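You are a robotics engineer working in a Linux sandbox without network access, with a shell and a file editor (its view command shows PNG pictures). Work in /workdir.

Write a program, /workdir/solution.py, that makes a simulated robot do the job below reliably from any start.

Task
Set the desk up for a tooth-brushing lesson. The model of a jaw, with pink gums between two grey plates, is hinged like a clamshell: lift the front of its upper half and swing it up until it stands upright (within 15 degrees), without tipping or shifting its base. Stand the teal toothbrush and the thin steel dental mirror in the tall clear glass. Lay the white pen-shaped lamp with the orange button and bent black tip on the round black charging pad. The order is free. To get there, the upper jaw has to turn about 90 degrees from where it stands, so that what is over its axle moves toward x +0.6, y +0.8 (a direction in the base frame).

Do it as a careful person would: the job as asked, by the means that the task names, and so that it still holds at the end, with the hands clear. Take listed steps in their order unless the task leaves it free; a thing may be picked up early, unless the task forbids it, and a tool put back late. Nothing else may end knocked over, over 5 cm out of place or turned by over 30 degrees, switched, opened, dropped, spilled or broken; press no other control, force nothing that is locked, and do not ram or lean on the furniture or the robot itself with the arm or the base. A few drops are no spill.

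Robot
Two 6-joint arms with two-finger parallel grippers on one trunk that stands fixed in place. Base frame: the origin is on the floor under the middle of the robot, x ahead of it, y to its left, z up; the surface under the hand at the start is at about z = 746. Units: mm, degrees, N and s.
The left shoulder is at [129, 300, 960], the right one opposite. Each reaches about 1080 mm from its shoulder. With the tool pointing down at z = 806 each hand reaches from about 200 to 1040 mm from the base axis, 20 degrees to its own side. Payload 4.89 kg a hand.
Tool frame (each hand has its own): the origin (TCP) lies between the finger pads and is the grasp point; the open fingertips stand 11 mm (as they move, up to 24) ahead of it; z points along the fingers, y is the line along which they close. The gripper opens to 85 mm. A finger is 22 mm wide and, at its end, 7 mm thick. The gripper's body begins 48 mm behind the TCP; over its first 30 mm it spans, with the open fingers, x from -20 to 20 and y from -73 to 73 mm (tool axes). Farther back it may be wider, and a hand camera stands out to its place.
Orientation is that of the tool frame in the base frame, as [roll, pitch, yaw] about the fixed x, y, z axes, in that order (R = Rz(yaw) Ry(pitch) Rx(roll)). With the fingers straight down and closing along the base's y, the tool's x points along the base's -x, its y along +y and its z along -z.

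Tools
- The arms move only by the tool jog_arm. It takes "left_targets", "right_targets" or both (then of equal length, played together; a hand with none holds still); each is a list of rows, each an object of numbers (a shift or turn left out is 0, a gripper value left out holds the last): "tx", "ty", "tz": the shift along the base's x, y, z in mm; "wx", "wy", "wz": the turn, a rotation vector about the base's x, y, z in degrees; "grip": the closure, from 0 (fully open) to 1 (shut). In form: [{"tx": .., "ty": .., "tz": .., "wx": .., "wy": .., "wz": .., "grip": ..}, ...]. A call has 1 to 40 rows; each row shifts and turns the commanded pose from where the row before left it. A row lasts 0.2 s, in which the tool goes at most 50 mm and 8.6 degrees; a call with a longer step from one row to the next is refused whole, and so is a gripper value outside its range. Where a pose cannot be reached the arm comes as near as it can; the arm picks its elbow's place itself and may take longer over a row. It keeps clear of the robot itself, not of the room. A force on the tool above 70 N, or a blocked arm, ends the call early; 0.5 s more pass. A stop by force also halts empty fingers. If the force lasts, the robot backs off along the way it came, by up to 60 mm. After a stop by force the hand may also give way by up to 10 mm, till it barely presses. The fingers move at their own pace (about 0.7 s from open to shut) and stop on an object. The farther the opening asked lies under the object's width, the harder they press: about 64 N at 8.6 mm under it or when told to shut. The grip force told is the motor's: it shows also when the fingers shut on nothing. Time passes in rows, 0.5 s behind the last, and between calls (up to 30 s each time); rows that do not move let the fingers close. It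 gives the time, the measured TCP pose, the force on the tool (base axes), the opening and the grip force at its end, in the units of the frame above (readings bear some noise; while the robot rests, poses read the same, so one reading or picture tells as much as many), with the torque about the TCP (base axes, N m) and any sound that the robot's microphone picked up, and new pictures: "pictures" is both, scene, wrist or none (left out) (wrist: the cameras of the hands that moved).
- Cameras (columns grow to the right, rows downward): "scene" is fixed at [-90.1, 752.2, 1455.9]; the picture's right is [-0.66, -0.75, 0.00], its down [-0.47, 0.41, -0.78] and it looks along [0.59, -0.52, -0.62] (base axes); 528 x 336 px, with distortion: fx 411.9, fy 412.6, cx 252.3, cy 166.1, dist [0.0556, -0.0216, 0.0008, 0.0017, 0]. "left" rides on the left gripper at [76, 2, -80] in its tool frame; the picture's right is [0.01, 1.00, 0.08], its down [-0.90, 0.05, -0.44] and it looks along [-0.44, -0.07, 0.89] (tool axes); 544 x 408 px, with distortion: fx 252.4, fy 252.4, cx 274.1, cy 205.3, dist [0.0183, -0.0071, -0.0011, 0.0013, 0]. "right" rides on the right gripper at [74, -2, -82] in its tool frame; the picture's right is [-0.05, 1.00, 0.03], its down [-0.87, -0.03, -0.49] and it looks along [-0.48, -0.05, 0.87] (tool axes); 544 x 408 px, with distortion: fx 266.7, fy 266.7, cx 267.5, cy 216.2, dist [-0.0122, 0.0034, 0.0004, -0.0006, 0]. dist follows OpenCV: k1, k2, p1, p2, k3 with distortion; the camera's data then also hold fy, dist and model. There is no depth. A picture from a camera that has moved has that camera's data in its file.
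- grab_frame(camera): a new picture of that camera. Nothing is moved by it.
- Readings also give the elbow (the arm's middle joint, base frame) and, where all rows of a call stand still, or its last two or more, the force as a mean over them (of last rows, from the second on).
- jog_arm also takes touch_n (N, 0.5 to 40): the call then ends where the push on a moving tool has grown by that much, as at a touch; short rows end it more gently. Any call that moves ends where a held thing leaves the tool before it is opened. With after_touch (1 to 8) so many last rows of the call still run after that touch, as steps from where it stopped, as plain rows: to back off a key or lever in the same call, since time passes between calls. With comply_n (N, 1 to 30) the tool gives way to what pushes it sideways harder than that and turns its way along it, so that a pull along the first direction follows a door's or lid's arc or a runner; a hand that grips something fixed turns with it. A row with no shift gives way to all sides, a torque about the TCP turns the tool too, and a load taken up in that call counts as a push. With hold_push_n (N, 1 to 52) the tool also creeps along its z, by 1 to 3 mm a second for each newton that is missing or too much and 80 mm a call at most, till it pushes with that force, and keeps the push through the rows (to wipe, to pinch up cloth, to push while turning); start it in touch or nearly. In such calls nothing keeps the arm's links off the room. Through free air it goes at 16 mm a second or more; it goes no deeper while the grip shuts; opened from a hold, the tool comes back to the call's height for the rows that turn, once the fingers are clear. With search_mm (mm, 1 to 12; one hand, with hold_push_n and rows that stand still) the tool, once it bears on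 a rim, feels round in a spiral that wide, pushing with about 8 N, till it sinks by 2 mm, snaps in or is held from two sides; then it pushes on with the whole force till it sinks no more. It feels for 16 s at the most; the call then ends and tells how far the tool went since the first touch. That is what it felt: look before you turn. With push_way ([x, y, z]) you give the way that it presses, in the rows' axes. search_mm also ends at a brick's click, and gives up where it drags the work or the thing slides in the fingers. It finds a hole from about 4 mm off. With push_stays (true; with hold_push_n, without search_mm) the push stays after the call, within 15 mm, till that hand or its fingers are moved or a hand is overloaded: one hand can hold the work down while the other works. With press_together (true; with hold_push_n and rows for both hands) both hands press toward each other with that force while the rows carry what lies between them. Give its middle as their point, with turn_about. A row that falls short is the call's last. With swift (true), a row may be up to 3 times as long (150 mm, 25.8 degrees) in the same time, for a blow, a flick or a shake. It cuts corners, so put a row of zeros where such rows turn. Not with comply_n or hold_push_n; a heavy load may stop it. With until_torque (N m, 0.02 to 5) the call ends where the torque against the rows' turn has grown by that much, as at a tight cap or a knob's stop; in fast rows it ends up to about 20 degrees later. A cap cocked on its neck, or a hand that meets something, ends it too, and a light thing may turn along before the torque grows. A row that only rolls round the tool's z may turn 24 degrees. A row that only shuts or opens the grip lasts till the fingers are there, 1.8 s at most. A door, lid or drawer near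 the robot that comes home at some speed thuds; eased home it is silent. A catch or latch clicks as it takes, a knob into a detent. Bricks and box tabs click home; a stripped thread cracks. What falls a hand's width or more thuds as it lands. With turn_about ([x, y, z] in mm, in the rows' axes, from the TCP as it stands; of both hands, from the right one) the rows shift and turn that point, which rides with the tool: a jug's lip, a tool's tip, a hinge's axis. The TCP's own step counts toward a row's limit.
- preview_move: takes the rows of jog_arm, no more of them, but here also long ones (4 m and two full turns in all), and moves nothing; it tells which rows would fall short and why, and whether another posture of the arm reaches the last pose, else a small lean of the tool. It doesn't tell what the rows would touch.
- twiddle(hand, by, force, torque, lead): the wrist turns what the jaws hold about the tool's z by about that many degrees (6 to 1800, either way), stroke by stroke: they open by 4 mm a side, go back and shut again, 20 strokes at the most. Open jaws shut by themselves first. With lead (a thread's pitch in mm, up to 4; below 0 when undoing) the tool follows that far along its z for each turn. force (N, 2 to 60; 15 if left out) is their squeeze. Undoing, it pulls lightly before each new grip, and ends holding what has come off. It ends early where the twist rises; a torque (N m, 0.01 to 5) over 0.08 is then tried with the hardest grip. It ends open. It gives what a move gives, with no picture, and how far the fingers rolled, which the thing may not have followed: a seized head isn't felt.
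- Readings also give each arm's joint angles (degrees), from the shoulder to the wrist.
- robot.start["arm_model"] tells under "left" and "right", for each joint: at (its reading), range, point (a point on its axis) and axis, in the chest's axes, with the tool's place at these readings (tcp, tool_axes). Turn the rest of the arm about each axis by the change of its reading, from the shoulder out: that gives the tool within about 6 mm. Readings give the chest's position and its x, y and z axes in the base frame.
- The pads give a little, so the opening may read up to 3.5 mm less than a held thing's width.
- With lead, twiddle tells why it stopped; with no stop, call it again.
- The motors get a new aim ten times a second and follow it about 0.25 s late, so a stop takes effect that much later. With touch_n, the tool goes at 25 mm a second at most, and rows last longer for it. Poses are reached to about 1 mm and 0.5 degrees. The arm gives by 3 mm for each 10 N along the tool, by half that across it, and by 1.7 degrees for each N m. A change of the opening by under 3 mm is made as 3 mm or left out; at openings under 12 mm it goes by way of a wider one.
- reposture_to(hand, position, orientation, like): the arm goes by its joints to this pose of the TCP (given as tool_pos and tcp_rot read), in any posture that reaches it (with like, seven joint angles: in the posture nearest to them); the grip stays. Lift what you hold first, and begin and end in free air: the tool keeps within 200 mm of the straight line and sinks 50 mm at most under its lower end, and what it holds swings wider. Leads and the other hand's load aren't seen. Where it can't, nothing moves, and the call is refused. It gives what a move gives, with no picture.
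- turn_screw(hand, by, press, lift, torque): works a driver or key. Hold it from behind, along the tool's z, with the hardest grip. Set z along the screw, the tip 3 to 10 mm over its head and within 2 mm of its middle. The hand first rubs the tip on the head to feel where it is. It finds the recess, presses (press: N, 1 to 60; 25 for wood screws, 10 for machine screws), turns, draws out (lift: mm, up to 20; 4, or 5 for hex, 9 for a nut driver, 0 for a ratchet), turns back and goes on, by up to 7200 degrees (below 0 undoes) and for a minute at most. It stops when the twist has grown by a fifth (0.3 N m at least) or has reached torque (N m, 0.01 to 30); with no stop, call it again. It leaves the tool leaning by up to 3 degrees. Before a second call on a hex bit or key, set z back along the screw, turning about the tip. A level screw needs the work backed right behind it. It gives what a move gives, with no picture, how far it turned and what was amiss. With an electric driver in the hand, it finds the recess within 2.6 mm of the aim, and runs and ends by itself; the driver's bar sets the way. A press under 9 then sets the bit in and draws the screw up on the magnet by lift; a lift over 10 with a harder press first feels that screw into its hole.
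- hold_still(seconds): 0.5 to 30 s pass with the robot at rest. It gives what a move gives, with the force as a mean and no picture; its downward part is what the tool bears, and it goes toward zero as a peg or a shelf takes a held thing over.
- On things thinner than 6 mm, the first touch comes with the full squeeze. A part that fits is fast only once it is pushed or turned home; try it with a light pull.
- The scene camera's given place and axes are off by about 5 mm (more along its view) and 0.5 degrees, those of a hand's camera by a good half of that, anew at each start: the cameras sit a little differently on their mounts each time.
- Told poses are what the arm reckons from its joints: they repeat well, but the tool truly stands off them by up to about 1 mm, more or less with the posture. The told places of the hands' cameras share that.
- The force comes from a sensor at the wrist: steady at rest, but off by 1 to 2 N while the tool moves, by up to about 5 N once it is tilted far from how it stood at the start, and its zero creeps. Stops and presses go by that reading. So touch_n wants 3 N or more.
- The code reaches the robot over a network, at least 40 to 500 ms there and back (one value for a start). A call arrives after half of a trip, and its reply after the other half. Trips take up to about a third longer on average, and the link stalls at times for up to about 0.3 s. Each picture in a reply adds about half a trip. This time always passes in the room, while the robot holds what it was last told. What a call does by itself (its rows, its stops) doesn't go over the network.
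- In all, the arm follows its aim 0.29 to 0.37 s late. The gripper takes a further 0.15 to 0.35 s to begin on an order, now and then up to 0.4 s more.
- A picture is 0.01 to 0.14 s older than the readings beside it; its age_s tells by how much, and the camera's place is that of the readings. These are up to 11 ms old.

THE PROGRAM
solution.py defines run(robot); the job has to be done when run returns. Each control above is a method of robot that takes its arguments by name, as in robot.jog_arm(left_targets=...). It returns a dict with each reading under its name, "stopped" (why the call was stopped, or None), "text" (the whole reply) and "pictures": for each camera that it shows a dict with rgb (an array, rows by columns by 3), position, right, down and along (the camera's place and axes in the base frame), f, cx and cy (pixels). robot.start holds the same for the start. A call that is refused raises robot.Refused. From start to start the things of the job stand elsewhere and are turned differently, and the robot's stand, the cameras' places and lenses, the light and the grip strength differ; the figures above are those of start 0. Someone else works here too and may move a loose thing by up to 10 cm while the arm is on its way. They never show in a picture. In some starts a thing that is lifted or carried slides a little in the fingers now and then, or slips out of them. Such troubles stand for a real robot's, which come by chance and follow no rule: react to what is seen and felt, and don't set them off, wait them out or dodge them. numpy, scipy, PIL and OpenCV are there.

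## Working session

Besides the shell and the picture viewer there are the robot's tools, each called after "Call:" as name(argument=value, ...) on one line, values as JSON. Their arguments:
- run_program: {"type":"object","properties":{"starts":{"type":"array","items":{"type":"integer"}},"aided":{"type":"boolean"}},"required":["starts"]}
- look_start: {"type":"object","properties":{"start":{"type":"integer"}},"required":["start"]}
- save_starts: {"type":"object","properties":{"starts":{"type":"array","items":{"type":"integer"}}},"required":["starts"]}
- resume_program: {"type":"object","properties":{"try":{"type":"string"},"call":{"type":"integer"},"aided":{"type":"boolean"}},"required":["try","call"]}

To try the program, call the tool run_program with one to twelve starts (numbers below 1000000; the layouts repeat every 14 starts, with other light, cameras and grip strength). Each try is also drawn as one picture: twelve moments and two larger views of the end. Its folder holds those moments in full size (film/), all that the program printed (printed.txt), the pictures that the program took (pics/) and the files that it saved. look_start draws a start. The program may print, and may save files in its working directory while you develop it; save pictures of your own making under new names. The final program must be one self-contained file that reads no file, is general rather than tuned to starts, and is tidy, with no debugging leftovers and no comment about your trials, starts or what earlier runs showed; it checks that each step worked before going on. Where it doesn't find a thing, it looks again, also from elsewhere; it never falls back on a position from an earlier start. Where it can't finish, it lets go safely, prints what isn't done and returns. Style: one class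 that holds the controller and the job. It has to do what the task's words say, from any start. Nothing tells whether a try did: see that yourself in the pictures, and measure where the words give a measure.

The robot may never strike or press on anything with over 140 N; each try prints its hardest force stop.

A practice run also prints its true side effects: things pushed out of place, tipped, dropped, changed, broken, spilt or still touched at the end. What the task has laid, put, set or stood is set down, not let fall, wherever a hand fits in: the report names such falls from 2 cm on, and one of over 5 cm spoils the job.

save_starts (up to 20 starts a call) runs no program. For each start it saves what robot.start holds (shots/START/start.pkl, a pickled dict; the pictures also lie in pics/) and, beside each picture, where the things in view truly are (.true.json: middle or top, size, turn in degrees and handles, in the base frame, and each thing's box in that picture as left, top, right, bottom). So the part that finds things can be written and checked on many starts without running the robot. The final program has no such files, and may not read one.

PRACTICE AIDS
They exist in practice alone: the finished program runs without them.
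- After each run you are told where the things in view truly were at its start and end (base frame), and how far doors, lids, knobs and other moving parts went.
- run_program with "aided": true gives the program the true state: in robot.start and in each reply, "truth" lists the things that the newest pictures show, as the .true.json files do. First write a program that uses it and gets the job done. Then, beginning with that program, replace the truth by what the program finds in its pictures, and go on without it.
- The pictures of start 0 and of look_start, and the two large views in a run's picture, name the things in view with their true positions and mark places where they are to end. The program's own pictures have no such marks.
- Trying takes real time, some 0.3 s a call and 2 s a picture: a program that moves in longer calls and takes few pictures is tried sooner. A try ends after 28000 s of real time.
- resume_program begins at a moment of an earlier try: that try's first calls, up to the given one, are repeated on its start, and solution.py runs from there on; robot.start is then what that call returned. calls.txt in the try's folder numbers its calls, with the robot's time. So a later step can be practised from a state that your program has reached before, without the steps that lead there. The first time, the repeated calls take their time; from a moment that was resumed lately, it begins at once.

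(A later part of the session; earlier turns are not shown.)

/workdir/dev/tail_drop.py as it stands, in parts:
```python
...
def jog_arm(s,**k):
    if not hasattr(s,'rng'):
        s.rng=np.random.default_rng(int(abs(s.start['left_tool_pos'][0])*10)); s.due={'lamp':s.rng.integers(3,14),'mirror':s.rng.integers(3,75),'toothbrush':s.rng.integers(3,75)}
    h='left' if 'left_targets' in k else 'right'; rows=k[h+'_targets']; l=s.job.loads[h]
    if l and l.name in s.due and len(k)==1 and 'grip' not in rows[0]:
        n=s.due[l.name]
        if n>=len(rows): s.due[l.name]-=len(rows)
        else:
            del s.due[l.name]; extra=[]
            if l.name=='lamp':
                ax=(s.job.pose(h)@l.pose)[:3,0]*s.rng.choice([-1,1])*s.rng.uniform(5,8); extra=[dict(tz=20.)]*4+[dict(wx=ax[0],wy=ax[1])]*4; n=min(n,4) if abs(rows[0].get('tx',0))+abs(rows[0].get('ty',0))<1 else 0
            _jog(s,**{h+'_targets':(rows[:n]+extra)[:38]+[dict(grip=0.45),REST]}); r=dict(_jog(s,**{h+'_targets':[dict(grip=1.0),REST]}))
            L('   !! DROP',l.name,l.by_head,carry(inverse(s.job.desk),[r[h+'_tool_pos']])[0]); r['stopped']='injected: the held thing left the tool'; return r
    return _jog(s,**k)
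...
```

```bash
cd /workdir/dev; wc -l p1_geo.py p2_vision.py p3_job.py; sed -n 1,420p p3_job.py
```

```text
  265 p1_geo.py
  398 p2_vision.py
  777 p3_job.py
 1440 total
# ---------------------------------------------------------------- the job

class Lesson:
    """Drives the robot through the job. A step that fails raises RuntimeError and is tried anew."""

    def __init__(self, robot):
        self.robot = robot
        self.reading = robot.start
        chest = np.array(robot.start["chest position"])
        self.arms = {hand: Record(base=chest + robot.start["arm_model"][hand]["point"][0], side=side)
                     for hand, side in zip(HANDS, (-1, 1))}
        self.mounts = {hand: inverse(self.pose(hand)) @ camera_pose(robot.start["pictures"][hand])
                       for hand in HANDS}
        self.corrections = {camera: np.eye(4) for camera in HANDS + ("scene",)}
        self.desk = None
        self.places = {}
        self.capsules = []
        self.jaw_angle = 0.0
        self.in_glass = {}
        self.loads = dict.fromkeys(HANDS)
        self.setbacks = 0
        self.chance = np.random.default_rng(0)

    # ------------------------------------------------------------ moving

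    def pose(self, hand):
        pose = shift(*self.reading[hand + "_tool_pos"])
        pose[:3, :3] = Rotation.from_euler("xyz", self.reading[hand + "_tcp_rot"], degrees=True).as_matrix()
        return pose

    def opening(self, hand):
        return self.reading[hand + "_grip_width"]

    def jog(self, hand, rows, **options):
        """Plays rows on one hand and tells why they were stopped, if they were."""
        for first in range(0, len(rows), MOST_ROWS):
            self.reading = self.robot.jog_arm(**{hand + "_targets": rows[first:first + MOST_ROWS]}, **options)
            if self.reading["stopped"]:
                return self.reading["stopped"]
        return None

    def follow(self, hand, path, **options):
        """Moves along a path and makes sure that the hand arrived."""
        stopped = self.jog(hand, rows_of(path) + [REST], **options)
        mm, degrees = gap_between(self.pose(hand), path[-1])
        if stopped or mm > 10 or degrees > 4:
            raise RuntimeError(stopped or f"the {hand} hand fell {mm:.0f} mm short")

    def move(self, hand, goal, mm=15.0):
        """Moves straight to a pose near by, and takes out what error is left."""
        self.follow(hand, straight(self.pose(hand), goal, mm, 3.0))
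        if gap_between(self.pose(hand), goal)[0] > 0.8:
            self.follow(hand, straight(self.pose(hand), goal, mm, 3.0))

    def feel(self, hand, goal, mm=1.0, force=3.0):
        """Creeps toward a pose and tells whether it was stopped on the way."""
        return bool(self.jog(hand, rows_of(straight(self.pose(hand), goal, mm, 1.0)) + [REST], touch_n=force))

    def set_fingers(self, hand, opening):
        self.jog(hand, [{"grip": float(np.clip(1 - opening / FULL_OPENING, 0, 1))}, REST])

    def let_go(self, hand, opening, way_out):
        """Opens the fingers a little, backs off to a pose, and opens them wide."""
        self.set_fingers(hand, opening)
        self.loads[hand] = None
        self.follow(hand, straight(self.pose(hand), way_out, 8.0, 3.0))
        self.set_fingers(hand, FULL_OPENING)

    # ------------------------------------------------------------ planning

    def obstacles(self, ignore=()):
        found = [(name, block(self.desk, *corners)) for name, corners in KEEP_OUT.items()]
        found += [("trunk", block(np.eye(4), *corners)) for corners in TRUNK]
        found += [("capsule", block(shift(*spot), (0, 0, -7), (0, 0, 7), 18)) for spot in self.capsules]
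        if "glass" not in self.places:
            found.append(("glass", block(self.desk, (*WORK_AREA[0], 0), (*WORK_AREA[1], FILLED_HEIGHT))))
        for name, pose in self.places.items():
            found += [(name, part) for part in blocks_of(name, pose, self.jaw_angle, self.in_glass)]
        return [obstacle for name, obstacle in found if name not in ignore]

    def tool_balls(self, hand, opening=None, load=None):
        balls = gripper_balls(self.opening(hand) if opening is None else opening)
        load = load or self.loads[hand]
        return np.vstack([balls, rod_balls(load.name, load.pose)]) if load else balls

    def room(self, hand, poses, opening=None, ignore=(), load=None):
        """For each pose, the arm's least distance from the furniture and things; -inf out of reach."""
        reached = posture(self.arms[hand], poses).reached
        result = np.full(len(poses), -np.inf)
        if reached.any():
            middles, radii = arm_balls(self.arms[hand], poses[reached], self.tool_balls(hand, opening, load))
            result[reached] = np.min([(distance_to(obstacle, middles) - radii).min(axis=1)
                                      for obstacle in self.obstacles(ignore)], axis=0)
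        return result

    def arms_apart(self, hand, poses, other_poses=None):
        """The least distances between the arms, with the other hand as it stands unless its poses are given."""
        other = OTHER[hand]
        other_poses = self.pose(other)[None] if other_poses is None else other_poses
        return least_gaps(arm_balls(self.arms[hand], poses, self.tool_balls(hand)),
                          arm_balls(self.arms[other], other_poses, self.tool_balls(other)))

    def rank(self, options, wanted, least, **how):
        """The options (cost, hand, poses) that leave at least so much room, cheapest first.
        Room short of that wanted costs extra, and after setbacks chance gives other options a turn."""
        ranked = []
        for hand in HANDS:
            mine = [option for option in options if option.hand == hand]
            if mine:
                rooms = self.room(hand, np.concatenate([option.poses for option in mine]), **how)
                for option, room in zip(mine, rooms.reshape(len(mine), -1).min(axis=1)):
                    if room > least:
                        option.cost += 100 * max(1 - room / wanted, 0) ** 2 + 8 * self.setbacks * self.chance.random()
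                        ranked.append(option)
        return sorted(ranked, key=lambda option: option.cost)

    def detours(self, hand, ends):
        """Batches of ways between two poses, each a list of stops: plain ways first, random ones last."""
        base, lowest = self.arms[hand].base, ends[:, 2, 3].min()
        direct = sweep(self.arms[hand], *ends, 30.0, 10.0)
        across = unit(np.cross(EZ, ends[1, :3, 3] - ends[0, :3, 3]))
        batch = [[]] + [[shift(*aside * across) @ direct[len(direct) // 2]]
                        for aside in both_signs(40, 80, 120, 170) if self.loads[hand]]
        for pull, erect in ((0, False), (100, False), (-80, False), (0, True), (150, True), (250, False)):
            for rise in (0, 45, 90, 140, 200, 280, 380):
                stops = [shift(*pull * unit(base - end[:3, 3])[:2], max(lowest + rise - end[2, 3], 0)) @ end
                         for end in ends]
                batch.append([frame(stop[:3, 3], -EZ, base - stop[:3, 3]) if erect else stop for stop in stops])
            yield batch
            batch = []
        for spread in (60, 100, 150):
            yield [[shift(*self.chance.normal((0, 0, spread / 2), spread)) @ end for end in ends] for _ in range(20)]

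    def exposure(self, hand, poses):
        """For each pose, what it costs that a held thing would fall far, or off the desk, if it slipped."""
        x, _, height = carry(inverse(self.desk), poses[:, :3, 3]).T
        return bool(self.loads[hand]) * (height / 50 + np.clip((DESK_FRONT + 80 - x) / 20, 0, 6))

    def route(self, hand, goal):
        """A short path to a pose that keeps well clear of everything and that the arm can follow, or None."""
        arm, start = self.arms[hand], self.pose(hand)
        pace = (36.0, 6.5) if self.loads[hand] else (48.0, 8.3)
        ends, refusals = np.array([start, goal]), 0
        if self.arms_apart(hand, ends)[1] < 5:
            return None
        margin = min(self.room(hand, ends).min() - 2, 15.0) if posture(arm, ends).reached.all() else 0.0
        apart = min(self.arms_apart(hand, ends).min() - 2, 25.0)
        for batch in self.detours(hand, ends):
            ways = []
            for stops in ([start, *way, goal] for way in batch):
                legs = [sweep(arm, a, b, *pace)[1:] for a, b in zip(stops, stops[1:])
                        if b is goal or not np.allclose(a, b)]
                path = np.concatenate([start[None]] + legs)
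                if posture(arm, path[1:]).reached.all():
                    room = self.room(hand, path[1:])
                    if room.min() > margin:
                        tightness = (np.maximum(50 - room, 0) / 15) ** 2
                        ways.append((np.sum(1 + tightness + self.exposure(hand, path[1:])), path))
            for _, path in sorted(ways, key=lambda way: way[0]):
                if self.arms_apart(hand, path).min() > apart:
                    if self.in_reach(hand, path):
                        return path
                    refusals += 1
                    if refusals == 6:
                        return None
        return None

    def in_reach(self, hand, path):
        """Asks the robot whether it can follow a path from where it stands."""
        few = path[np.unique(np.linspace(0, len(path) - 1, MOST_ROWS + 1).astype(int))]
        return "fall short" not in self.robot.preview_move(**{hand + "_targets": rows_of(few)})["text"]

    def approach(self, plans):
        """Takes a hand to the first pose of the best plan that it can get to, and returns that plan.
        The other hand makes way unless it holds something."""
        for plan in plans[:4] + plans[4:100:8]:
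            hand, other = plan.hand, OTHER[plan.hand]
            crowded = not self.loads[other] and self.arms_apart(hand, plan.poses).min() < 60
            path = None if crowded else self.route(hand, plan.poses[0])
            if path is None and not self.loads[other]:
                self.park(other, plan.poses)
                if self.arms_apart(hand, plan.poses).min() > 20:
                    path = self.route(hand, plan.poses[0])
            if path is not None:
                self.follow(hand, path)
                return plan
        raise RuntimeError("there is no room or reach for the hand")

    def park(self, hand, other_poses=None):
        """Takes a hand up and out to its own side, clear of where the other hand is or will be."""
        arm, options = self.arms[hand], []
        for out, aside, up in product((380, 300, 200), (-150, -40, 60, 180, 300), (190, 280)):
            goal = frame(arm.base + (out, -arm.side * aside, up), -EZ, self.pose(hand)[:3, 0])
            gap = self.arms_apart(hand, goal[None], other_poses).min()
            cost = 0.1 * np.linalg.norm(goal[:3, 3] - self.pose(hand)[:3, 3]) + max(250 - gap, 0)
            options += [Record(cost=cost, hand=hand, poses=goal[None]),
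                        Record(cost=cost + 10, hand=hand, poses=frame(goal[:3, 3], -EZ, -EX)[None])]
        for plan in self.rank(options, 70, 25)[:8]:
            if gap_between(self.pose(hand), plan.poses[0])[0] < 10:
                return
            path = self.route(hand, plan.poses[0])
            if path is not None:
                self.follow(hand, path)
                return

    # ------------------------------------------------------------ looking

    def snap(self, camera):
        picture = self.robot.grab_frame(camera=camera)["pictures"][camera]
        arms = [arm_balls(self.arms[hand], self.pose(hand)[None], gripper_balls(self.opening(hand)))
                for hand in HANDS]
        balls = np.vstack([np.column_stack([middles[0], radii]) for middles, radii in arms])
        return make_view(camera, picture, self.corrections[camera], balls)

    def look(self, target, distance, ways, tops=(), hands=HANDS, clear_of=None):
        """Pictures a target from about one of the given directions, with one of tops at the picture's top,
        and if it can be, clear of the poses that the other hand is about to take."""
        options = []
        for hand, way in product(hands, ways):
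            now, mount = self.pose(hand), self.mounts[hand]
            aim = inverse(frame(mount[:3, 3], mount[:3, :3] @ (0, -0.2, 1), EX))
            facing = frame(target, -way, np.array([0.6, 0.7, 0.1]))
            for lean, around in [(0, 0), *product((12, 25, 40, 55), range(0, 360, 45))]:
                leaning = facing @ turn(turn(EZ, around)[:3, 0], lean)
                for roll, scale in product(range(0, 360, 30), (1, 1.35, 1.8, 2.4)):
                    camera = leaning @ flat_pose(0, 0, -scale * distance, roll)
                    pose = camera @ aim
                    cost = lean + 40 * (scale - 1) + 25 * min((1 - camera[:3, 0] @ top for top in tops), default=0) \
                        + 2 * (3 - np.trace(pose[:3, :3].T @ now[:3, :3])) \
                        + 0.02 * np.linalg.norm(pose[:3, 3] - now[:3, 3]) + 30 * bool(self.loads[hand])
                    options.append(Record(cost=cost, hand=hand, poses=pose[None]))
        plans = [plan for plan in self.rank(options, 50, 20)[:400]
                 if not self.loads[OTHER[plan.hand]] or self.arms_apart(plan.hand, plan.poses)[0] > 35]
        if clear_of is not None:
            plans.sort(key=lambda plan: plan.cost + max(70 - self.arms_apart(plan.hand, plan.poses, clear_of).min(), 0))
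        return self.snap(self.approach(plans).hand)

    def overview(self):
        """Pictures of the whole work area by both hands, each leaning three ways."""
        views, axes = [], self.desk[:3, :3]
        for hand, stops in zip(HANDS, ((640, 420, 520), (130, 180, 330))):
            for y, way, top in zip(stops, ((-0.3, 0, 1), (0, 0.3, 1), (0, -0.3, 1)), (-EX, -EY, EY)):
                views.append(self.look(carry(self.desk, [(0, y, 0)])[0], 380, [axes @ way], [axes @ top], [hand]))
        return views

    def survey(self):
        """Finds the desk, learns how the hand cameras sit, and notes where everything lies."""
        views = [self.snap(camera) for camera in self.corrections]
        pad = find_pad(views, USUAL_DESK_HEIGHT)
        if pad.score < 0.78:
            for hand in HANDS:
                self.move(hand, self.pose(hand) @ turn(EZ, (-1) ** self.setbacks * 45 * (self.setbacks + 1)))
            raise RuntimeError("the charging pad is not to be seen")
        self.desk = desk_frame(views, pad.pose[:3, 3])
        self.desk[2, 3] = USUAL_DESK_HEIGHT
        self.places = {}
        views = views[:2] + self.overview()
        fitted = calibrate(views, self.desk)
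        if fitted.support < 100:
            raise RuntimeError("the pictures of the desk do not agree")
        self.corrections.update(fitted.corrections)
        pad = fit(views, "pad", fitted.desk, (40, 40, 0, 0, 0, 0), 2.0)
        self.desk = self.places["pad"] = desk_frame(views, pad.pose[:3, 3])
        self.capsules = find_capsules(views, self.desk)
        for name in ("tray", "glass", "jaw", *LONG_THINGS):
            found = find(views, name, self.level_of(name), *WORK_AREA, self.vacant)[0]
            if found.score > 0.6 * LOOKS[name].enough:
                self.places[name] = found.pose
        if "glass" not in self.places:
            self.locate("glass")

    def look_of(self, name):
        return "lower jaw" if name == "jaw" and self.jaw_angle > 5 else name

    def level_of(self, name):
        """The desk's frame, raised to about where a resting thing's own frame lies."""
        height = LONG_THINGS[name].axis_height + 2 if name in LONG_THINGS else HINGE_HEIGHT * (name == "jaw")
        return self.desk @ shift(z=height)

    def floor_under(self, point):
        """The height of what a thing would lie on at this point."""
        if np.linalg.norm((point - self.places["pad"][:3, 3])[:2]) < PAD_RADIUS:
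            return self.desk[2, 3] + PAD_HEIGHT
        if "tray" in self.places and np.all(np.abs(carry(inverse(self.places["tray"]), [point])[0, :2]) < TRAY_HALF):
            return self.desk[2, 3] + TRAY_FLOOR
        return self.desk[2, 3]

    def vacant(self, name, poses):
        """For each pose, whether a long thing can lie there, rather than in another thing."""
        if name not in LONG_THINGS or "glass" not in self.places:
            return np.ones(len(poses), bool)
        points = carry(poses, rod_balls(name, np.eye(4))[:, :3])
        gaps = np.min([distance_to(obstacle, points) for obstacle in self.obstacles((name, "desk", "pad"))], axis=0)
        return np.mean(gaps < 2, axis=1) < 0.45

    def inspect(self, name, guess):
        """Looks for a thing around a guessed pose, from both sides. Returns the views that show it, if any do."""
        look = self.look_of(name)
        for _ in range(2):
            middle, across = carry(guess, [LOOKS[name].middle])[0], guess[:3, 1]
            slant = 0.3 if name in LONG_THINGS else 0.6
            views = [self.look(middle, 220 if name in LONG_THINGS else 260, [EZ + side * slant * across],
                               [across, -across] if name in LONG_THINGS else []) for side in (1, -1)]
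            level = self.level_of(name)
            if name in LONG_THINGS:
                level[2, 3] += self.floor_under(middle) - self.desk[2, 3] - 2
            around = carry(inverse(self.desk), [middle])[0, :2]
            others = find(views, look, level, around - 230, around + 230, self.vacant)
            found = max(settle(views, look, guess), *others, key=lambda result: result.score)
            if found.score > LOOKS[look].enough and gap_between(guess, found.pose)[0] < 45:
                self.places[name] = found.pose
                return views
            if found.score > 0.6 * LOOKS[look].enough:
                guess = found.pose
        return []

    def locate(self, name):
        """Looks for a thing where it was last seen, then all over the desk. Returns the views that show it."""
        views = self.inspect(name, self.places[name]) if name in self.places else []
        if not views:
            if name != "pad":
                self.places.pop(name, None)
            for guess in find(self.overview(), self.look_of(name), self.level_of(name), *WORK_AREA, self.vacant)[:2]:
                views = views or self.inspect(name, guess.pose)
        if not views:
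            raise RuntimeError(f"the {name} is not to be seen")
        return views

    def confirm(self, name, views, look=None):
        """Makes sure that a thing still is where it was, and returns its pose as these views show it."""
        found = settle(views, look or name, self.places[name])
        if found.score < 0.85 * LOOKS[look or name].enough:
            raise RuntimeError(f"the {name} is no longer where it was")
        return found.pose

    # ------------------------------------------------------------ picking and placing

    def holder_of(self, name):
        return next((hand for hand, load in self.loads.items() if load and load.name == name), None)

    def holds(self, hand, name):
        """Whether the fingers stand as far apart as they do on that thing."""
        least, most = LONG_THINGS[name].widths
        return least < self.opening(hand) < most

    def check_load(self, hand):
        if not self.holds(hand, self.loads[hand].name):
            raise RuntimeError(f"the {self.loads[hand].name} has left the fingers")

    def plan_pick(self, name):
        """Ways to take a lying thing across its body, with the fingertips down on what it lies on."""
        thing, place, plans = LONG_THINGS[name], self.places[name], []
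        onward = [self.over_pad()] if name == "lamp" else []
        for opening in thing.openings:
            options = []
            for (order, along), flip, pitch, lean in product(
                    enumerate(thing.grips), (0, 180), both_signs(0, 12, 22, 30, 38, 45), both_signs(*thing.leans)):
                spot = place @ shift(along)
                spot[2, 3] = self.floor_under(spot[:3, 3]) + FINGER_HALF_WIDTH * np.sin(np.radians(abs(pitch))) \
                    + (opening / 2 + 7) * np.sin(np.radians(abs(lean)))
                grasp = spot @ turn(EX, 180 + lean) @ turn(EY, pitch) @ flat_pose(0.2 * pitch, 0, -FINGERTIP, flip)
                poses = np.array([shift(z=45) @ grasp, shift(z=20) @ grasp, grasp, *onward])
                cost = 3 * order + 0.5 * abs(pitch) + 20 * abs(lean) / thing.radius + thing.openings[0] - opening
                options += [Record(cost=cost + 0.03 * np.linalg.norm(poses[-1, :3, 3] - self.arms[hand].base)
                                   - 2 * grasp[:3, 0] @ self.pose(hand)[:3, 0],
                                   hand=hand, poses=poses, grasp=grasp, lean=lean, opening=opening) for hand in HANDS]
            plans += self.rank(options, 5 + thing.radius, 0.5, opening=opening, ignore=(name, "desk", "pad"))
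        return sorted(plans, key=lambda plan: plan.cost)

    def pick(self, name):
        """Picks a lying thing up, and returns the hand that holds it."""
        views = self.locate(name)
        roll = lamp_roll(views, self.places[name]) if name == "lamp" else 0
        plan = self.approach(self.plan_pick(name))
        hand, place = plan.hand, self.confirm(name, [self.snap(plan.hand)], "held lamp" if roll else name)
        grasp = place @ inverse(self.places[name]) @ plan.grasp
        grasp[2, 3] = plan.grasp[2, 3]
        self.set_fingers(hand, plan.opening)
        self.move(hand, shift(z=28) @ grasp)
        if not self.feel(hand, shift(z=5) @ grasp, 3.0, 4.0):
            self.feel(hand, shift(z=-7) @ grasp)
        if self.pose(hand)[2, 3] > grasp[2, 3] + 2 + LONG_THINGS[name].radius:
            self.let_go(hand, plan.opening, plan.poses[0])
            raise RuntimeError(f"the fingers met something beside the {name}")
        self.set_fingers(hand, 0)
        if not self.holds(hand, name):
            self.let_go(hand, plan.opening, plan.poses[0])
            raise RuntimeError(f"the fingers missed the {name}")
        held = inverse(self.pose(hand)) @ place @ turn(EX, roll + plan.lean / 2)
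        held[1, 3] = 0
        self.loads[hand] = Record(name=name, pose=held, as_taken=held, by_head=False)
        del self.places[name]
        self.follow(hand, straight(self.pose(hand), shift(z=45) @ self.pose(hand), 10.0))
        self.check_load(hand)
        return hand

    def set_down(self, hand, places):
        """Lays what a hand holds down at the best of some places (cost, pose), feeling for the ground."""
        load = self.loads[hand]
        options = [Record(cost=cost, hand=hand, place=place,
                          poses=np.array([shift(z=32) @ place, place]) @ inverse(load.pose)) for cost, place in places]
        lifted = self.rank(options, 40, 3, opening=self.opening(hand) + 16, ignore=("pad", "desk"))
        plan = self.approach([plan for plan in lifted[:150] if self.room(hand, plan.poses[:1])[0] > 22])
        self.check_load(hand)
        if not self.feel(hand, shift(z=6) @ plan.poses[1], 2.5):
            self.feel(hand, shift(z=-10) @ plan.poses[1])
        self.check_load(hand)
        self.places[load.name] = flat_pose(*plan.place[:3, 3], yaw_of(plan.place))
        self.let_go(hand, self.opening(hand) + 16, shift(z=60) @ self.pose(hand))

    # ------------------------------------------------------------ the jaw

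    def measure_jaw(self):
        """Finds where the jaw stands and how far it is open."""
        views, angles = self.locate("jaw"), np.arange(97.0)
        scores = agreement(views, "upper jaw", np.array([self.places["jaw"] @ turn(EY, a) for a in angles]))
        if scores.max() < LOOKS["upper jaw"].enough:
            raise RuntimeError("the upper jaw is not to be seen")
        angle = angles[np.argmax(scores)]
        self.jaw_angle = angle if angle > 2 else 0.0
```

```bash
cd /workdir/dev; sed -i "s/if not hasattr(s,'rng'):/if 'rng' not in s.__dict__:/" tail_drop.py; sed -n 420,780p p3_job.py
```

```text
        self.jaw_angle = angle if angle > 2 else 0.0

    def arc(self, hold, goal, count):
        """The poses of a tool that holds the upper jaw while this swings to an angle."""
        angles = np.linspace(self.jaw_angle, goal, count)
        return np.array([self.places["jaw"] @ turn(EY, angle) @ hold for angle in angles])

    def plan_swing(self):
        """Ways to take the front of the upper plate by its sides and swing it upright, or else half way.
        Held so, the plate cannot turn in the fingers, and a stiff hinge does not drag the base along."""
        goals = [UPRIGHT] + [UPRIGHT / 2] * int(self.jaw_angle < UPRIGHT / 4)
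        options = []
        for goal, slant, flip in product(goals, range(0, 101, 4), (0, 180)):
            hold = shift(*PLATE_FRONT) @ turn(EY, 180 - slant) @ flat_pose(0, 0, -8, flip)
            clear = shift(*CLEAR_OF_PLATE) @ hold
            (before, after), arc = self.arc(clear, goal, 2), self.arc(hold, goal, 10)
            poses = np.array([before, *arc, after])
            cost = 30 * poses[:, 2, 2].max() + UPRIGHT - goal
            options += [Record(cost=cost + 0.01 * np.linalg.norm(before[:3, 3] - self.pose(hand)[:3, 3]),
                               hand=hand, poses=poses, hold=hold, goal=goal)
                        for hand in HANDS if np.abs(np.diff(posture(self.arms[hand], poses).roll)).max() < 60]
        return self.rank(options, 20, 2, opening=PLATE_OPENING, ignore=("jaw",))

    def swing_jaw(self):
        plan = self.approach(self.plan_swing())
        hand, (before, take) = plan.hand, plan.poses[:2]
        if not self.jaw_angle:
            self.confirm("jaw", [self.snap(hand)])
        self.set_fingers(hand, PLATE_OPENING)
        if not self.feel(hand, take, 4.0, 4.0):
            self.move(hand, take)
            self.set_fingers(hand, 0)
        if abs(self.opening(hand) - PLATE_WIDTH) > 5:
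            self.let_go(hand, PLATE_OPENING, before)
            raise RuntimeError("the fingers missed the upper jaw")
        self.jog(hand, rows_of(self.arc(plan.hold, plan.goal, 37)) + [REST], touch_n=30.0)
        self.jaw_angle += gap_between(take, self.pose(hand))[1]
        self.let_go(hand, PLATE_OPENING, self.pose(hand) @ inverse(take) @ before)

    def open_jaw(self):
        self.measure_jaw()
        while self.jaw_angle < UPRIGHT - 8:
            before = self.jaw_angle
            self.swing_jaw()
            self.measure_jaw()
            if self.jaw_angle < before + 4:
                raise RuntimeError(f"the jaw stays open by only {self.jaw_angle:.0f} degrees")

    # ------------------------------------------------------------ handing over

    def measure_load(self, hand, next_poses=None):
        """Finds how a long thing sits in the fingers, with the other hand looking from the side."""
        load, tool = self.loads[hand], self.pose(hand)
        name, rod = "held " + load.name, tool @ load.as_taken
        target = carry(rod, [30 * EX if load.by_head else LOOKS[name].middle])[0]
        ways = [unit(way * tool[:3, 1] + 0.35 * EZ) for way in (1, -1)]
        side = self.look(target, 210, ways, hands=[OTHER[hand]], clear_of=next_poses)
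        views = [side, self.snap(hand)]
        self.check_load(hand)
        pinch = frame(carry(tool, [16 * EZ])[0], np.cross(rod[:3, 0], tool[:3, 1]), rod[:3, 0])
        rough, slide, skew = (0, 11, 6) if load.by_head else (30, 30, 0)
        found = fit([side], name, rod, (rough, 0, 12, 0, 24, 0), (3, 0, 3, 0, 1.5, 0), pivot=pinch)
        found = fit(views, name, found.pose, (slide, 1, 1, 0, 1, skew), 1.2, pivot=pinch)
        if found.score < LOOKS[name].enough:
            raise RuntimeError(f"the {load.name} is not to be seen in the fingers")
        load.pose = inverse(tool) @ found.pose

    def side_holds(self, giver, sides=(0, 90, 180, 270)):
        """Tool poses, in a held thing's frame, that take it across, clear of the giver's gripper.
        They come from the given sides: 0 is from below, 180 from above."""
        load, holds = self.loads[giver], []
        middles, radii = np.hsplit(gripper_balls(HANDOVER_OPENING), [3])
        for side, flip in product(sides, (0, 180)):
            poses = np.array([shift(along) @ turn(EX, side) @ flat_pose(0, 0, -12, flip)
                              for along in LONG_THINGS[load.name].side_grips])
            gaps = least_gaps((carry(load.pose @ poses, middles), radii[:, 0]), (middles[None], radii[:, 0]))
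            holds += list(poses[gaps > 14][:1])
        return holds

    def free_space(self, spots):
        """How far these points are from the things on the desk and from its edge, seen from above."""
        local = carry(inverse(self.desk), spots)
        below = spots - np.outer(local[:, 2] - 10, EZ)
        return np.min([local[:, 0] - DESK_FRONT]
                      + [distance_to(obstacle, below) for obstacle in self.obstacles(("desk",))], axis=0)

    def plan_handover(self, giver, holds):
        """Places where the giver can hold its rod out, each with the hold that the other hand takes there."""
        taker, load = OTHER[giver], self.loads[giver]
        middle = np.mean(LONG_THINGS[load.name].ends)
        toward = unit(self.arms[taker].base - self.arms[giver].base)
        attitudes = []
        for around, tilt, roll in product(both_signs(0, 25, 50), (45, 60, 30, 80), (0, 90, 180, 270)):
            tool = turn(EZ, around) @ frame((0, 0, 0), -EZ, toward) @ turn(EY, tilt) @ turn(EZ, roll)
            tool = shift(*-carry(tool @ load.pose, [middle * EX])[0]) @ tool
            for hold in holds:
                pointing = (tool @ load.pose @ hold)[:3, 2]
                if pointing[2] < 0.2 and pointing @ toward < -0.2:
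                    cost = 0.1 * abs(around) + 20 * (pointing[2] + 1) ** 2 + 20 * (tool[2, 2] + 1) ** 2
                    attitudes.append(Record(cost=cost, tool=tool, hold=hold))
        local = np.array(list(product(range(-440, 161, 60), range(0, 701, 70), (130, 190, 260, 340))))
        spots = carry(self.desk, local)
        spot_costs = 0.3 * np.maximum(DESK_FRONT + 140 - local[:, 0], 0) + 0.1 * local[:, 2] \
            + 0.2 * np.maximum(100 - self.free_space(spots), 0) + 8 * self.setbacks * self.chance.random(len(spots)) \
            + 0.02 * np.linalg.norm(spots - self.pose(giver)[:3, 3], axis=1)
        costs = spot_costs[:, None] + [attitude.cost for attitude in attitudes]
        order, plans, fingers = np.argsort(costs, axis=None), [], gripper_balls(HANDOVER_OPENING)
        for first in range(0, len(order), 400):
            pairs = list(zip(*np.unravel_index(order[first:first + 400], costs.shape)))
            gives = np.array([shift(*spots[i]) @ attitudes[k].tool for i, k in pairs])
            takes = gives @ load.pose @ np.array([attitudes[k].hold for _, k in pairs])
            good = np.arange(len(pairs))
            for hand, poses in ((taker, takes), (giver, gives), (giver, gives @ shift(z=-70)),
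                                *((taker, takes @ turn(axis, tilt) @ shift(z=back))
                                  for axis, tilt, back in product((EX, EY), (8, -8), (10, -60)))):
                good = good[self.room(hand, poses[good]) > 30]
            plans += [Record(hand=giver, poses=gives[[i]], hold=attitudes[pairs[i][1]].hold) for i in good
                      if least_gaps(arm_balls(self.arms[giver], gives[[i]], fingers),
                                    arm_balls(self.arms[taker], takes[[i]], fingers))[0] > 12]
            if len(plans) >= 8:
                break
        return plans

    def hand_over(self, giver, holds, by_head=False):
        """Passes a long thing to the other hand, which takes one of these holds. Returns that hand."""
        taker, load = OTHER[giver], self.loads[giver]
        hold = self.approach(self.plan_handover(giver, holds)).hold
        self.measure_load(giver)
        take = self.pose(giver) @ load.pose @ hold
        self.set_fingers(taker, HANDOVER_OPENING)
        self.approach(self.rank([Record(cost=0, hand=taker, poses=np.array([take @ shift(z=-60), take]))], 30, 10))
        if not self.feel(taker, take, 5.0, 5.0):
            self.move(taker, take)
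            self.set_fingers(taker, 0)
        if not self.holds(taker, load.name):
            self.let_go(taker, HANDOVER_OPENING, take @ shift(z=-60))
            raise RuntimeError(f"the {taker} hand missed the {load.name}")
        self.loads[taker] = Record(name=load.name, pose=inverse(hold), as_taken=inverse(hold), by_head=by_head)
        self.let_go(giver, HANDOVER_OPENING, self.pose(giver) @ shift(z=-70))
        self.check_load(taker)
        return taker

    # ------------------------------------------------------------ the lamp

    def over_pad(self):
        return frame(self.places["pad"][:3, 3] + 60 * EZ, -EZ, -self.desk[:3, 0])

    def can_right_lamp(self):
        return all(posture(arm, self.over_pad()[None]).reached[0] for arm in self.arms.values())

    def lamp_on_pad(self):
        views = self.locate("lamp")
        if settle(views, "pad", self.places["pad"]).score < LOOKS["pad"].enough:
            self.locate("pad")
        if lamp_roll(views, self.places["lamp"]) and self.can_right_lamp():
            return False
        offset = carry(self.places["lamp"], [LAMP_BALANCE * EX])[0] - self.places["pad"][:3, 3]
        return np.linalg.norm(offset[:2]) < 30

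    def lay_lamp(self):
        """Lays the lamp on the pad. If it has rolled over, the other hand first takes it from the button's side."""
        hand = self.holder_of("lamp") or self.pick("lamp")
        if self.loads[hand].pose[2, 2] > -0.5 and self.can_right_lamp():
            hand = self.hand_over(hand, self.side_holds(hand, [180]))
        now = yaw_of(self.pose(hand) @ self.loads[hand].pose)
        on_pad = shift(-LAMP_BALANCE, 0, PAD_HEIGHT + LONG_THINGS["lamp"].axis_height)
        self.set_down(hand, [(0.1 * abs(spin), flat_pose(*self.places["pad"][:3, 3], now + spin) @ on_pad)
                             for spin in range(-180, 180, 15)])
        if not self.lamp_on_pad():
            raise RuntimeError("the lamp does not lie on the pad with its button up")

    def keep_lamp(self):
        if self.holder_of("lamp") or not self.lamp_on_pad():
            self.lay_lamp()

    # ------------------------------------------------------------ the mirror and the toothbrush

    def head_holds(self, hand, name):
        """Tool poses, in a rod's frame, in which a hand holds its head and can reach into the glass with it."""
        thing = LONG_THINGS[name]
        head = frame((thing.ends[1] - thing.head_depth + 6) * EX, -EX, EZ)
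        for pitches in ((0,), (20, -20)):
            holds = [head @ turn(EZ, roll) @ turn(EY, pitch) @ shift(z=6 - FINGERTIP)
                     for roll, pitch in product(thing.head_rolls, pitches)]
            holds = [hold for hold in holds
                     if self.plan_insertion(hand, Record(name=name, pose=inverse(shift(25) @ hold)))]
            if holds:
                return holds
        return []

    def way_into_glass(self, load, side, around, lean):
        """Tool poses that bring a rod's foot in over the rim and down to the bottom, leaning to one side."""
        glass, offset = self.places["glass"][:3, 3], LONG_THINGS[load.name].foot_offset * side
        upright = turn(EZ, around) @ turn(EY, -90) @ inverse(load.pose)
        return np.array([shift(*glass + 0.5 * offset + (GLASS_HEIGHT + 28) * EZ) @ lean @ upright,
                         shift(*glass + 0.5 * offset + (GLASS_HEIGHT - 20) * EZ) @ lean @ upright,
                         shift(*glass + offset + (GLASS_HEIGHT - 70) * EZ) @ upright,
                         shift(*glass + offset + GLASS_FLOOR * EZ) @ turn(np.cross(EZ, side), 2) @ upright])

    def plan_insertion(self, hand, load):
        """Ways into the glass, best those that show the fingers' sides to the other hand's camera."""
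        leans = [(0, np.eye(4))] + [(degrees, turn(turn(EZ, way)[:3, 0], degrees))
                                    for degrees, way in product((7, 14), range(0, 360, 45))]
        to_other, options = unit(self.from_glass(self.arms[OTHER[hand]].base)), []
        for veer, around, (degrees, lean) in product(both_signs(0, 45), range(0, 360, 20), leans):
            side = turn(EZ, veer)[:3, :3] @ self.free_side()
            poses = self.way_into_glass(load, side, around, lean)
            rolls = posture(self.arms[hand], np.array([self.pose(hand), poses[0]])).roll
            cost = 0.3 * abs(veer) + 2 * degrees + 0.03 * abs(rolls[1] - rolls[0]) + 20 * abs(poses[0, :3, 0] @ to_other)
            options.append(Record(cost=cost, hand=hand, poses=poses, side=side, around=around, lean=lean))
        return self.rank(options, 35, 8, opening=20, ignore=("glass", "desk", "capsule", "pad", "tray", *LONG_THINGS))

    def from_glass(self, point):
        """The level way from the glass to a point."""
        return (point - self.places["glass"][:3, 3]) * (1, 1, 0)

    def free_side(self):
        """The side of the glass for the next rod: across from the first, which leans toward the jaw."""
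        if self.in_glass:
            return -next(iter(self.in_glass.values()))
        return unit(self.from_glass(self.places.get("jaw", self.desk)[:3, 3]))

    def glass_views(self):
        """New pictures by both hands as they stand, but only those that show the glass in its place."""
        return [view for view in map(self.snap, HANDS)
                if settle([view], "glass", self.places["glass"]).score > 0.7 * LOOKS["glass"].enough]

    def hover_over_glass(self, hand):
        """Shows an upright rod to the other hand, brings its foot over the glass, and returns the plan."""
        load, plans = self.loads[hand], self.plan_insertion(hand, self.loads[hand])
        to_other = self.from_glass(self.arms[OTHER[hand]].base)
        nearer = shift(*max(np.linalg.norm(to_other) - SIGHT_RANGE, 0) * (unit(to_other) + 0.15 * EZ))
        for plan in plans:
            plan.poses[0] = nearer @ plan.poses[0]
        plan = self.approach(plans)
        self.measure_load(hand, plan.poses)
        self.approach([Record(hand=hand, poses=self.way_into_glass(load, plan.side, plan.around, plan.lean))])
        self.places["glass"] = shift(*self.confirm("glass", self.glass_views())[:2, 3], self.desk[2, 3])
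        plan.poses = self.way_into_glass(load, plan.side, plan.around, plan.lean)
        self.move(hand, plan.poses[0])
        return plan

    def lower_into_glass(self, hand):
        load, plan = self.loads[hand], self.hover_over_glass(hand)
        way = plan.poses
        touched = any(self.feel(hand, goal, 4.0, 4.0) for goal in (way[1], way[2], shift(z=10) @ way[3])) \
            or self.feel(hand, shift(z=-22) @ way[3])
        self.check_load(hand)
        if not (touched and self.pose(hand)[2, 3] < way[3, 2, 3] + 12 and self.glass_views()):
            for goal in way[::-1]:
                if goal[2, 3] > self.pose(hand)[2, 3]:
                    self.move(hand, goal)
            raise RuntimeError(f"the {load.name} did not come to stand on the bottom of the glass")
        self.in_glass[load.name] = plan.side
        self.let_go(hand, self.opening(hand) + 9, shift(z=60) @ self.pose(hand))

    def stands_in_glass(self, name):
        """Looks whether a rod is in the glass, and notes which way it leans.
        It has to show more plainly if it was not felt to reach the bottom."""
        views, look = self.locate("glass"), "standing " + name
        glass = self.places["glass"]
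        views.append(self.look(glass[:3, 3] + 100 * EZ, 240, [EZ + 0.8 * way * glass[:3, 0] for way in (1, -1)]))
        poses = np.array([glass @ flat_pose(0, 0, GLASS_FLOOR, way) @ turn(EY, lean - 90) @ turn(EX, roll)
                          for way, lean, roll in product(range(0, 360, 5), range(4, 15), range(0, 360, 40))])
        guess = poses[np.argmax(agreement(views, look, poses, 1.5))]
        found = fit(views, look, guess, (2, 2, 2, 10, 9, 9), (2, 2, 2, 10, 3, 3), pivot=guess @ shift(135))
        if found.score < LOOKS[look].enough * (1 if name in self.in_glass else 1.25):
            return False
        self.in_glass[name] = unit(self.from_glass(carry(found.pose, [135 * EX])[0]))
        return True

    def stand(self, name):
        hand = self.holder_of(name)
        if self.setbacks and hand:
            self.locate("glass")
        elif self.setbacks and name not in self.places and self.stands_in_glass(name):
            return
        hand = hand or self.pick(name)
        self.in_glass.pop(name, None)
        if not self.loads[hand].by_head:
            if not self.head_holds(OTHER[hand], name):
                hand = self.hand_over(hand, self.side_holds(hand))
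            hand = self.hand_over(hand, self.head_holds(OTHER[hand], name), by_head=True)
        self.lower_into_glass(hand)
        if not self.stands_in_glass(name):
            raise RuntimeError(f"the {name} is not to be seen in the glass")

    # ------------------------------------------------------------ the whole job

    def recover(self):
        """After a setback: notes what has left the fingers, and frees and opens the empty hands."""
        for hand, load in self.loads.items():
            if load and not self.holds(hand, load.name):
                fallen = self.pose(hand) @ load.pose
                self.places[load.name] = flat_pose(*fallen[:2, 3], self.level_of(load.name)[2, 3], yaw_of(fallen))
                self.loads[hand] = None
            if not self.loads[hand] and self.opening(hand) < FULL_OPENING - 10:
                self.let_go(hand, self.opening(hand) + 12, self.pose(hand) @ shift(z=-40))

    def attempt(self, step, tries):
        """Runs a step till it works, and tells whether it did. setbacks counts how often the last trouble came."""
        troubles, self.setbacks = [], 0
        while len(troubles) < tries:
            try:
                self.recover()
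                step()
                return True
            except (RuntimeError, self.robot.Refused) as trouble:
                print("Setback:", trouble)
                troubles.append(str(trouble))
                self.setbacks = troubles.count(troubles[-1])
        return False

    def put_away(self):
        """Lays whatever is still held on a free part of the desk, as flat as the hand allows."""
        spots = carry(self.desk, list(product(range(-60, 181, 40), range(100, 701, 40), [0])))
        spots = spots[np.argsort(-self.free_space(spots))[:25]]
        for hand in filter(self.loads.get, HANDS):
            if self.setbacks and not self.loads[OTHER[hand]]:
                hand = self.hand_over(hand, self.side_holds(hand))
            thing = LONG_THINGS[self.loads[hand].name]
            lying = shift(-np.mean(thing.ends), 0, thing.radius)
            tilts = (25, 40, 60) if self.loads[hand].by_head else (0,)
            self.set_down(hand, [(order + 2 * tilt + roll, flat_pose(*spot, yaw) @ lying @ turn(EY, -tilt) @ turn(EX, roll))
                                 for order, spot in enumerate(spots)
                                 for yaw, tilt, roll in product(range(0, 360, 30), tilts, range(0, 360, 90))])

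    def jaw_first(self):
        """Whether an open jaw is less in the way of the rods than the filled glass is in the way of the jaw."""
        if not {"jaw", "toothbrush"} <= set(self.places):
            return True
        costs = []
        for angle, in_glass in ((UPRIGHT, {}), (0.0, {"toothbrush": -self.free_side()})):
            self.jaw_angle, self.in_glass = angle, {}
            picks = self.plan_pick("toothbrush")
            self.jaw_angle, self.in_glass = 0.0, in_glass
            costs.append(sum(plans[0].cost if plans else 1000 for plans in (picks, self.plan_swing())))
        self.in_glass = {}
        return costs[0] <= costs[1] + 2

    def work(self):
        if not self.attempt(self.survey, 5):
            print("Not done: the whole job, as the desk and its things were not found.")
            return
        steps = [("laying the lamp on its pad", self.lay_lamp),
                 ("standing the mirror in the glass", lambda: self.stand("mirror")),
                 ("standing the toothbrush in the glass", lambda: self.stand("toothbrush"))]
        steps.insert(1 if self.jaw_first() else 3, ("opening the jaw", self.open_jaw))
        steps.append(("leaving the lamp on its pad", self.keep_lamp))
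        for words, step in steps:
            if not self.attempt(step, 10):
                print("Not done:", words)
                self.attempt(self.put_away, 3)
        self.attempt(lambda: [self.park(hand) for hand in HANDS], 2)


def run(robot):
    Lesson(robot).work()
```

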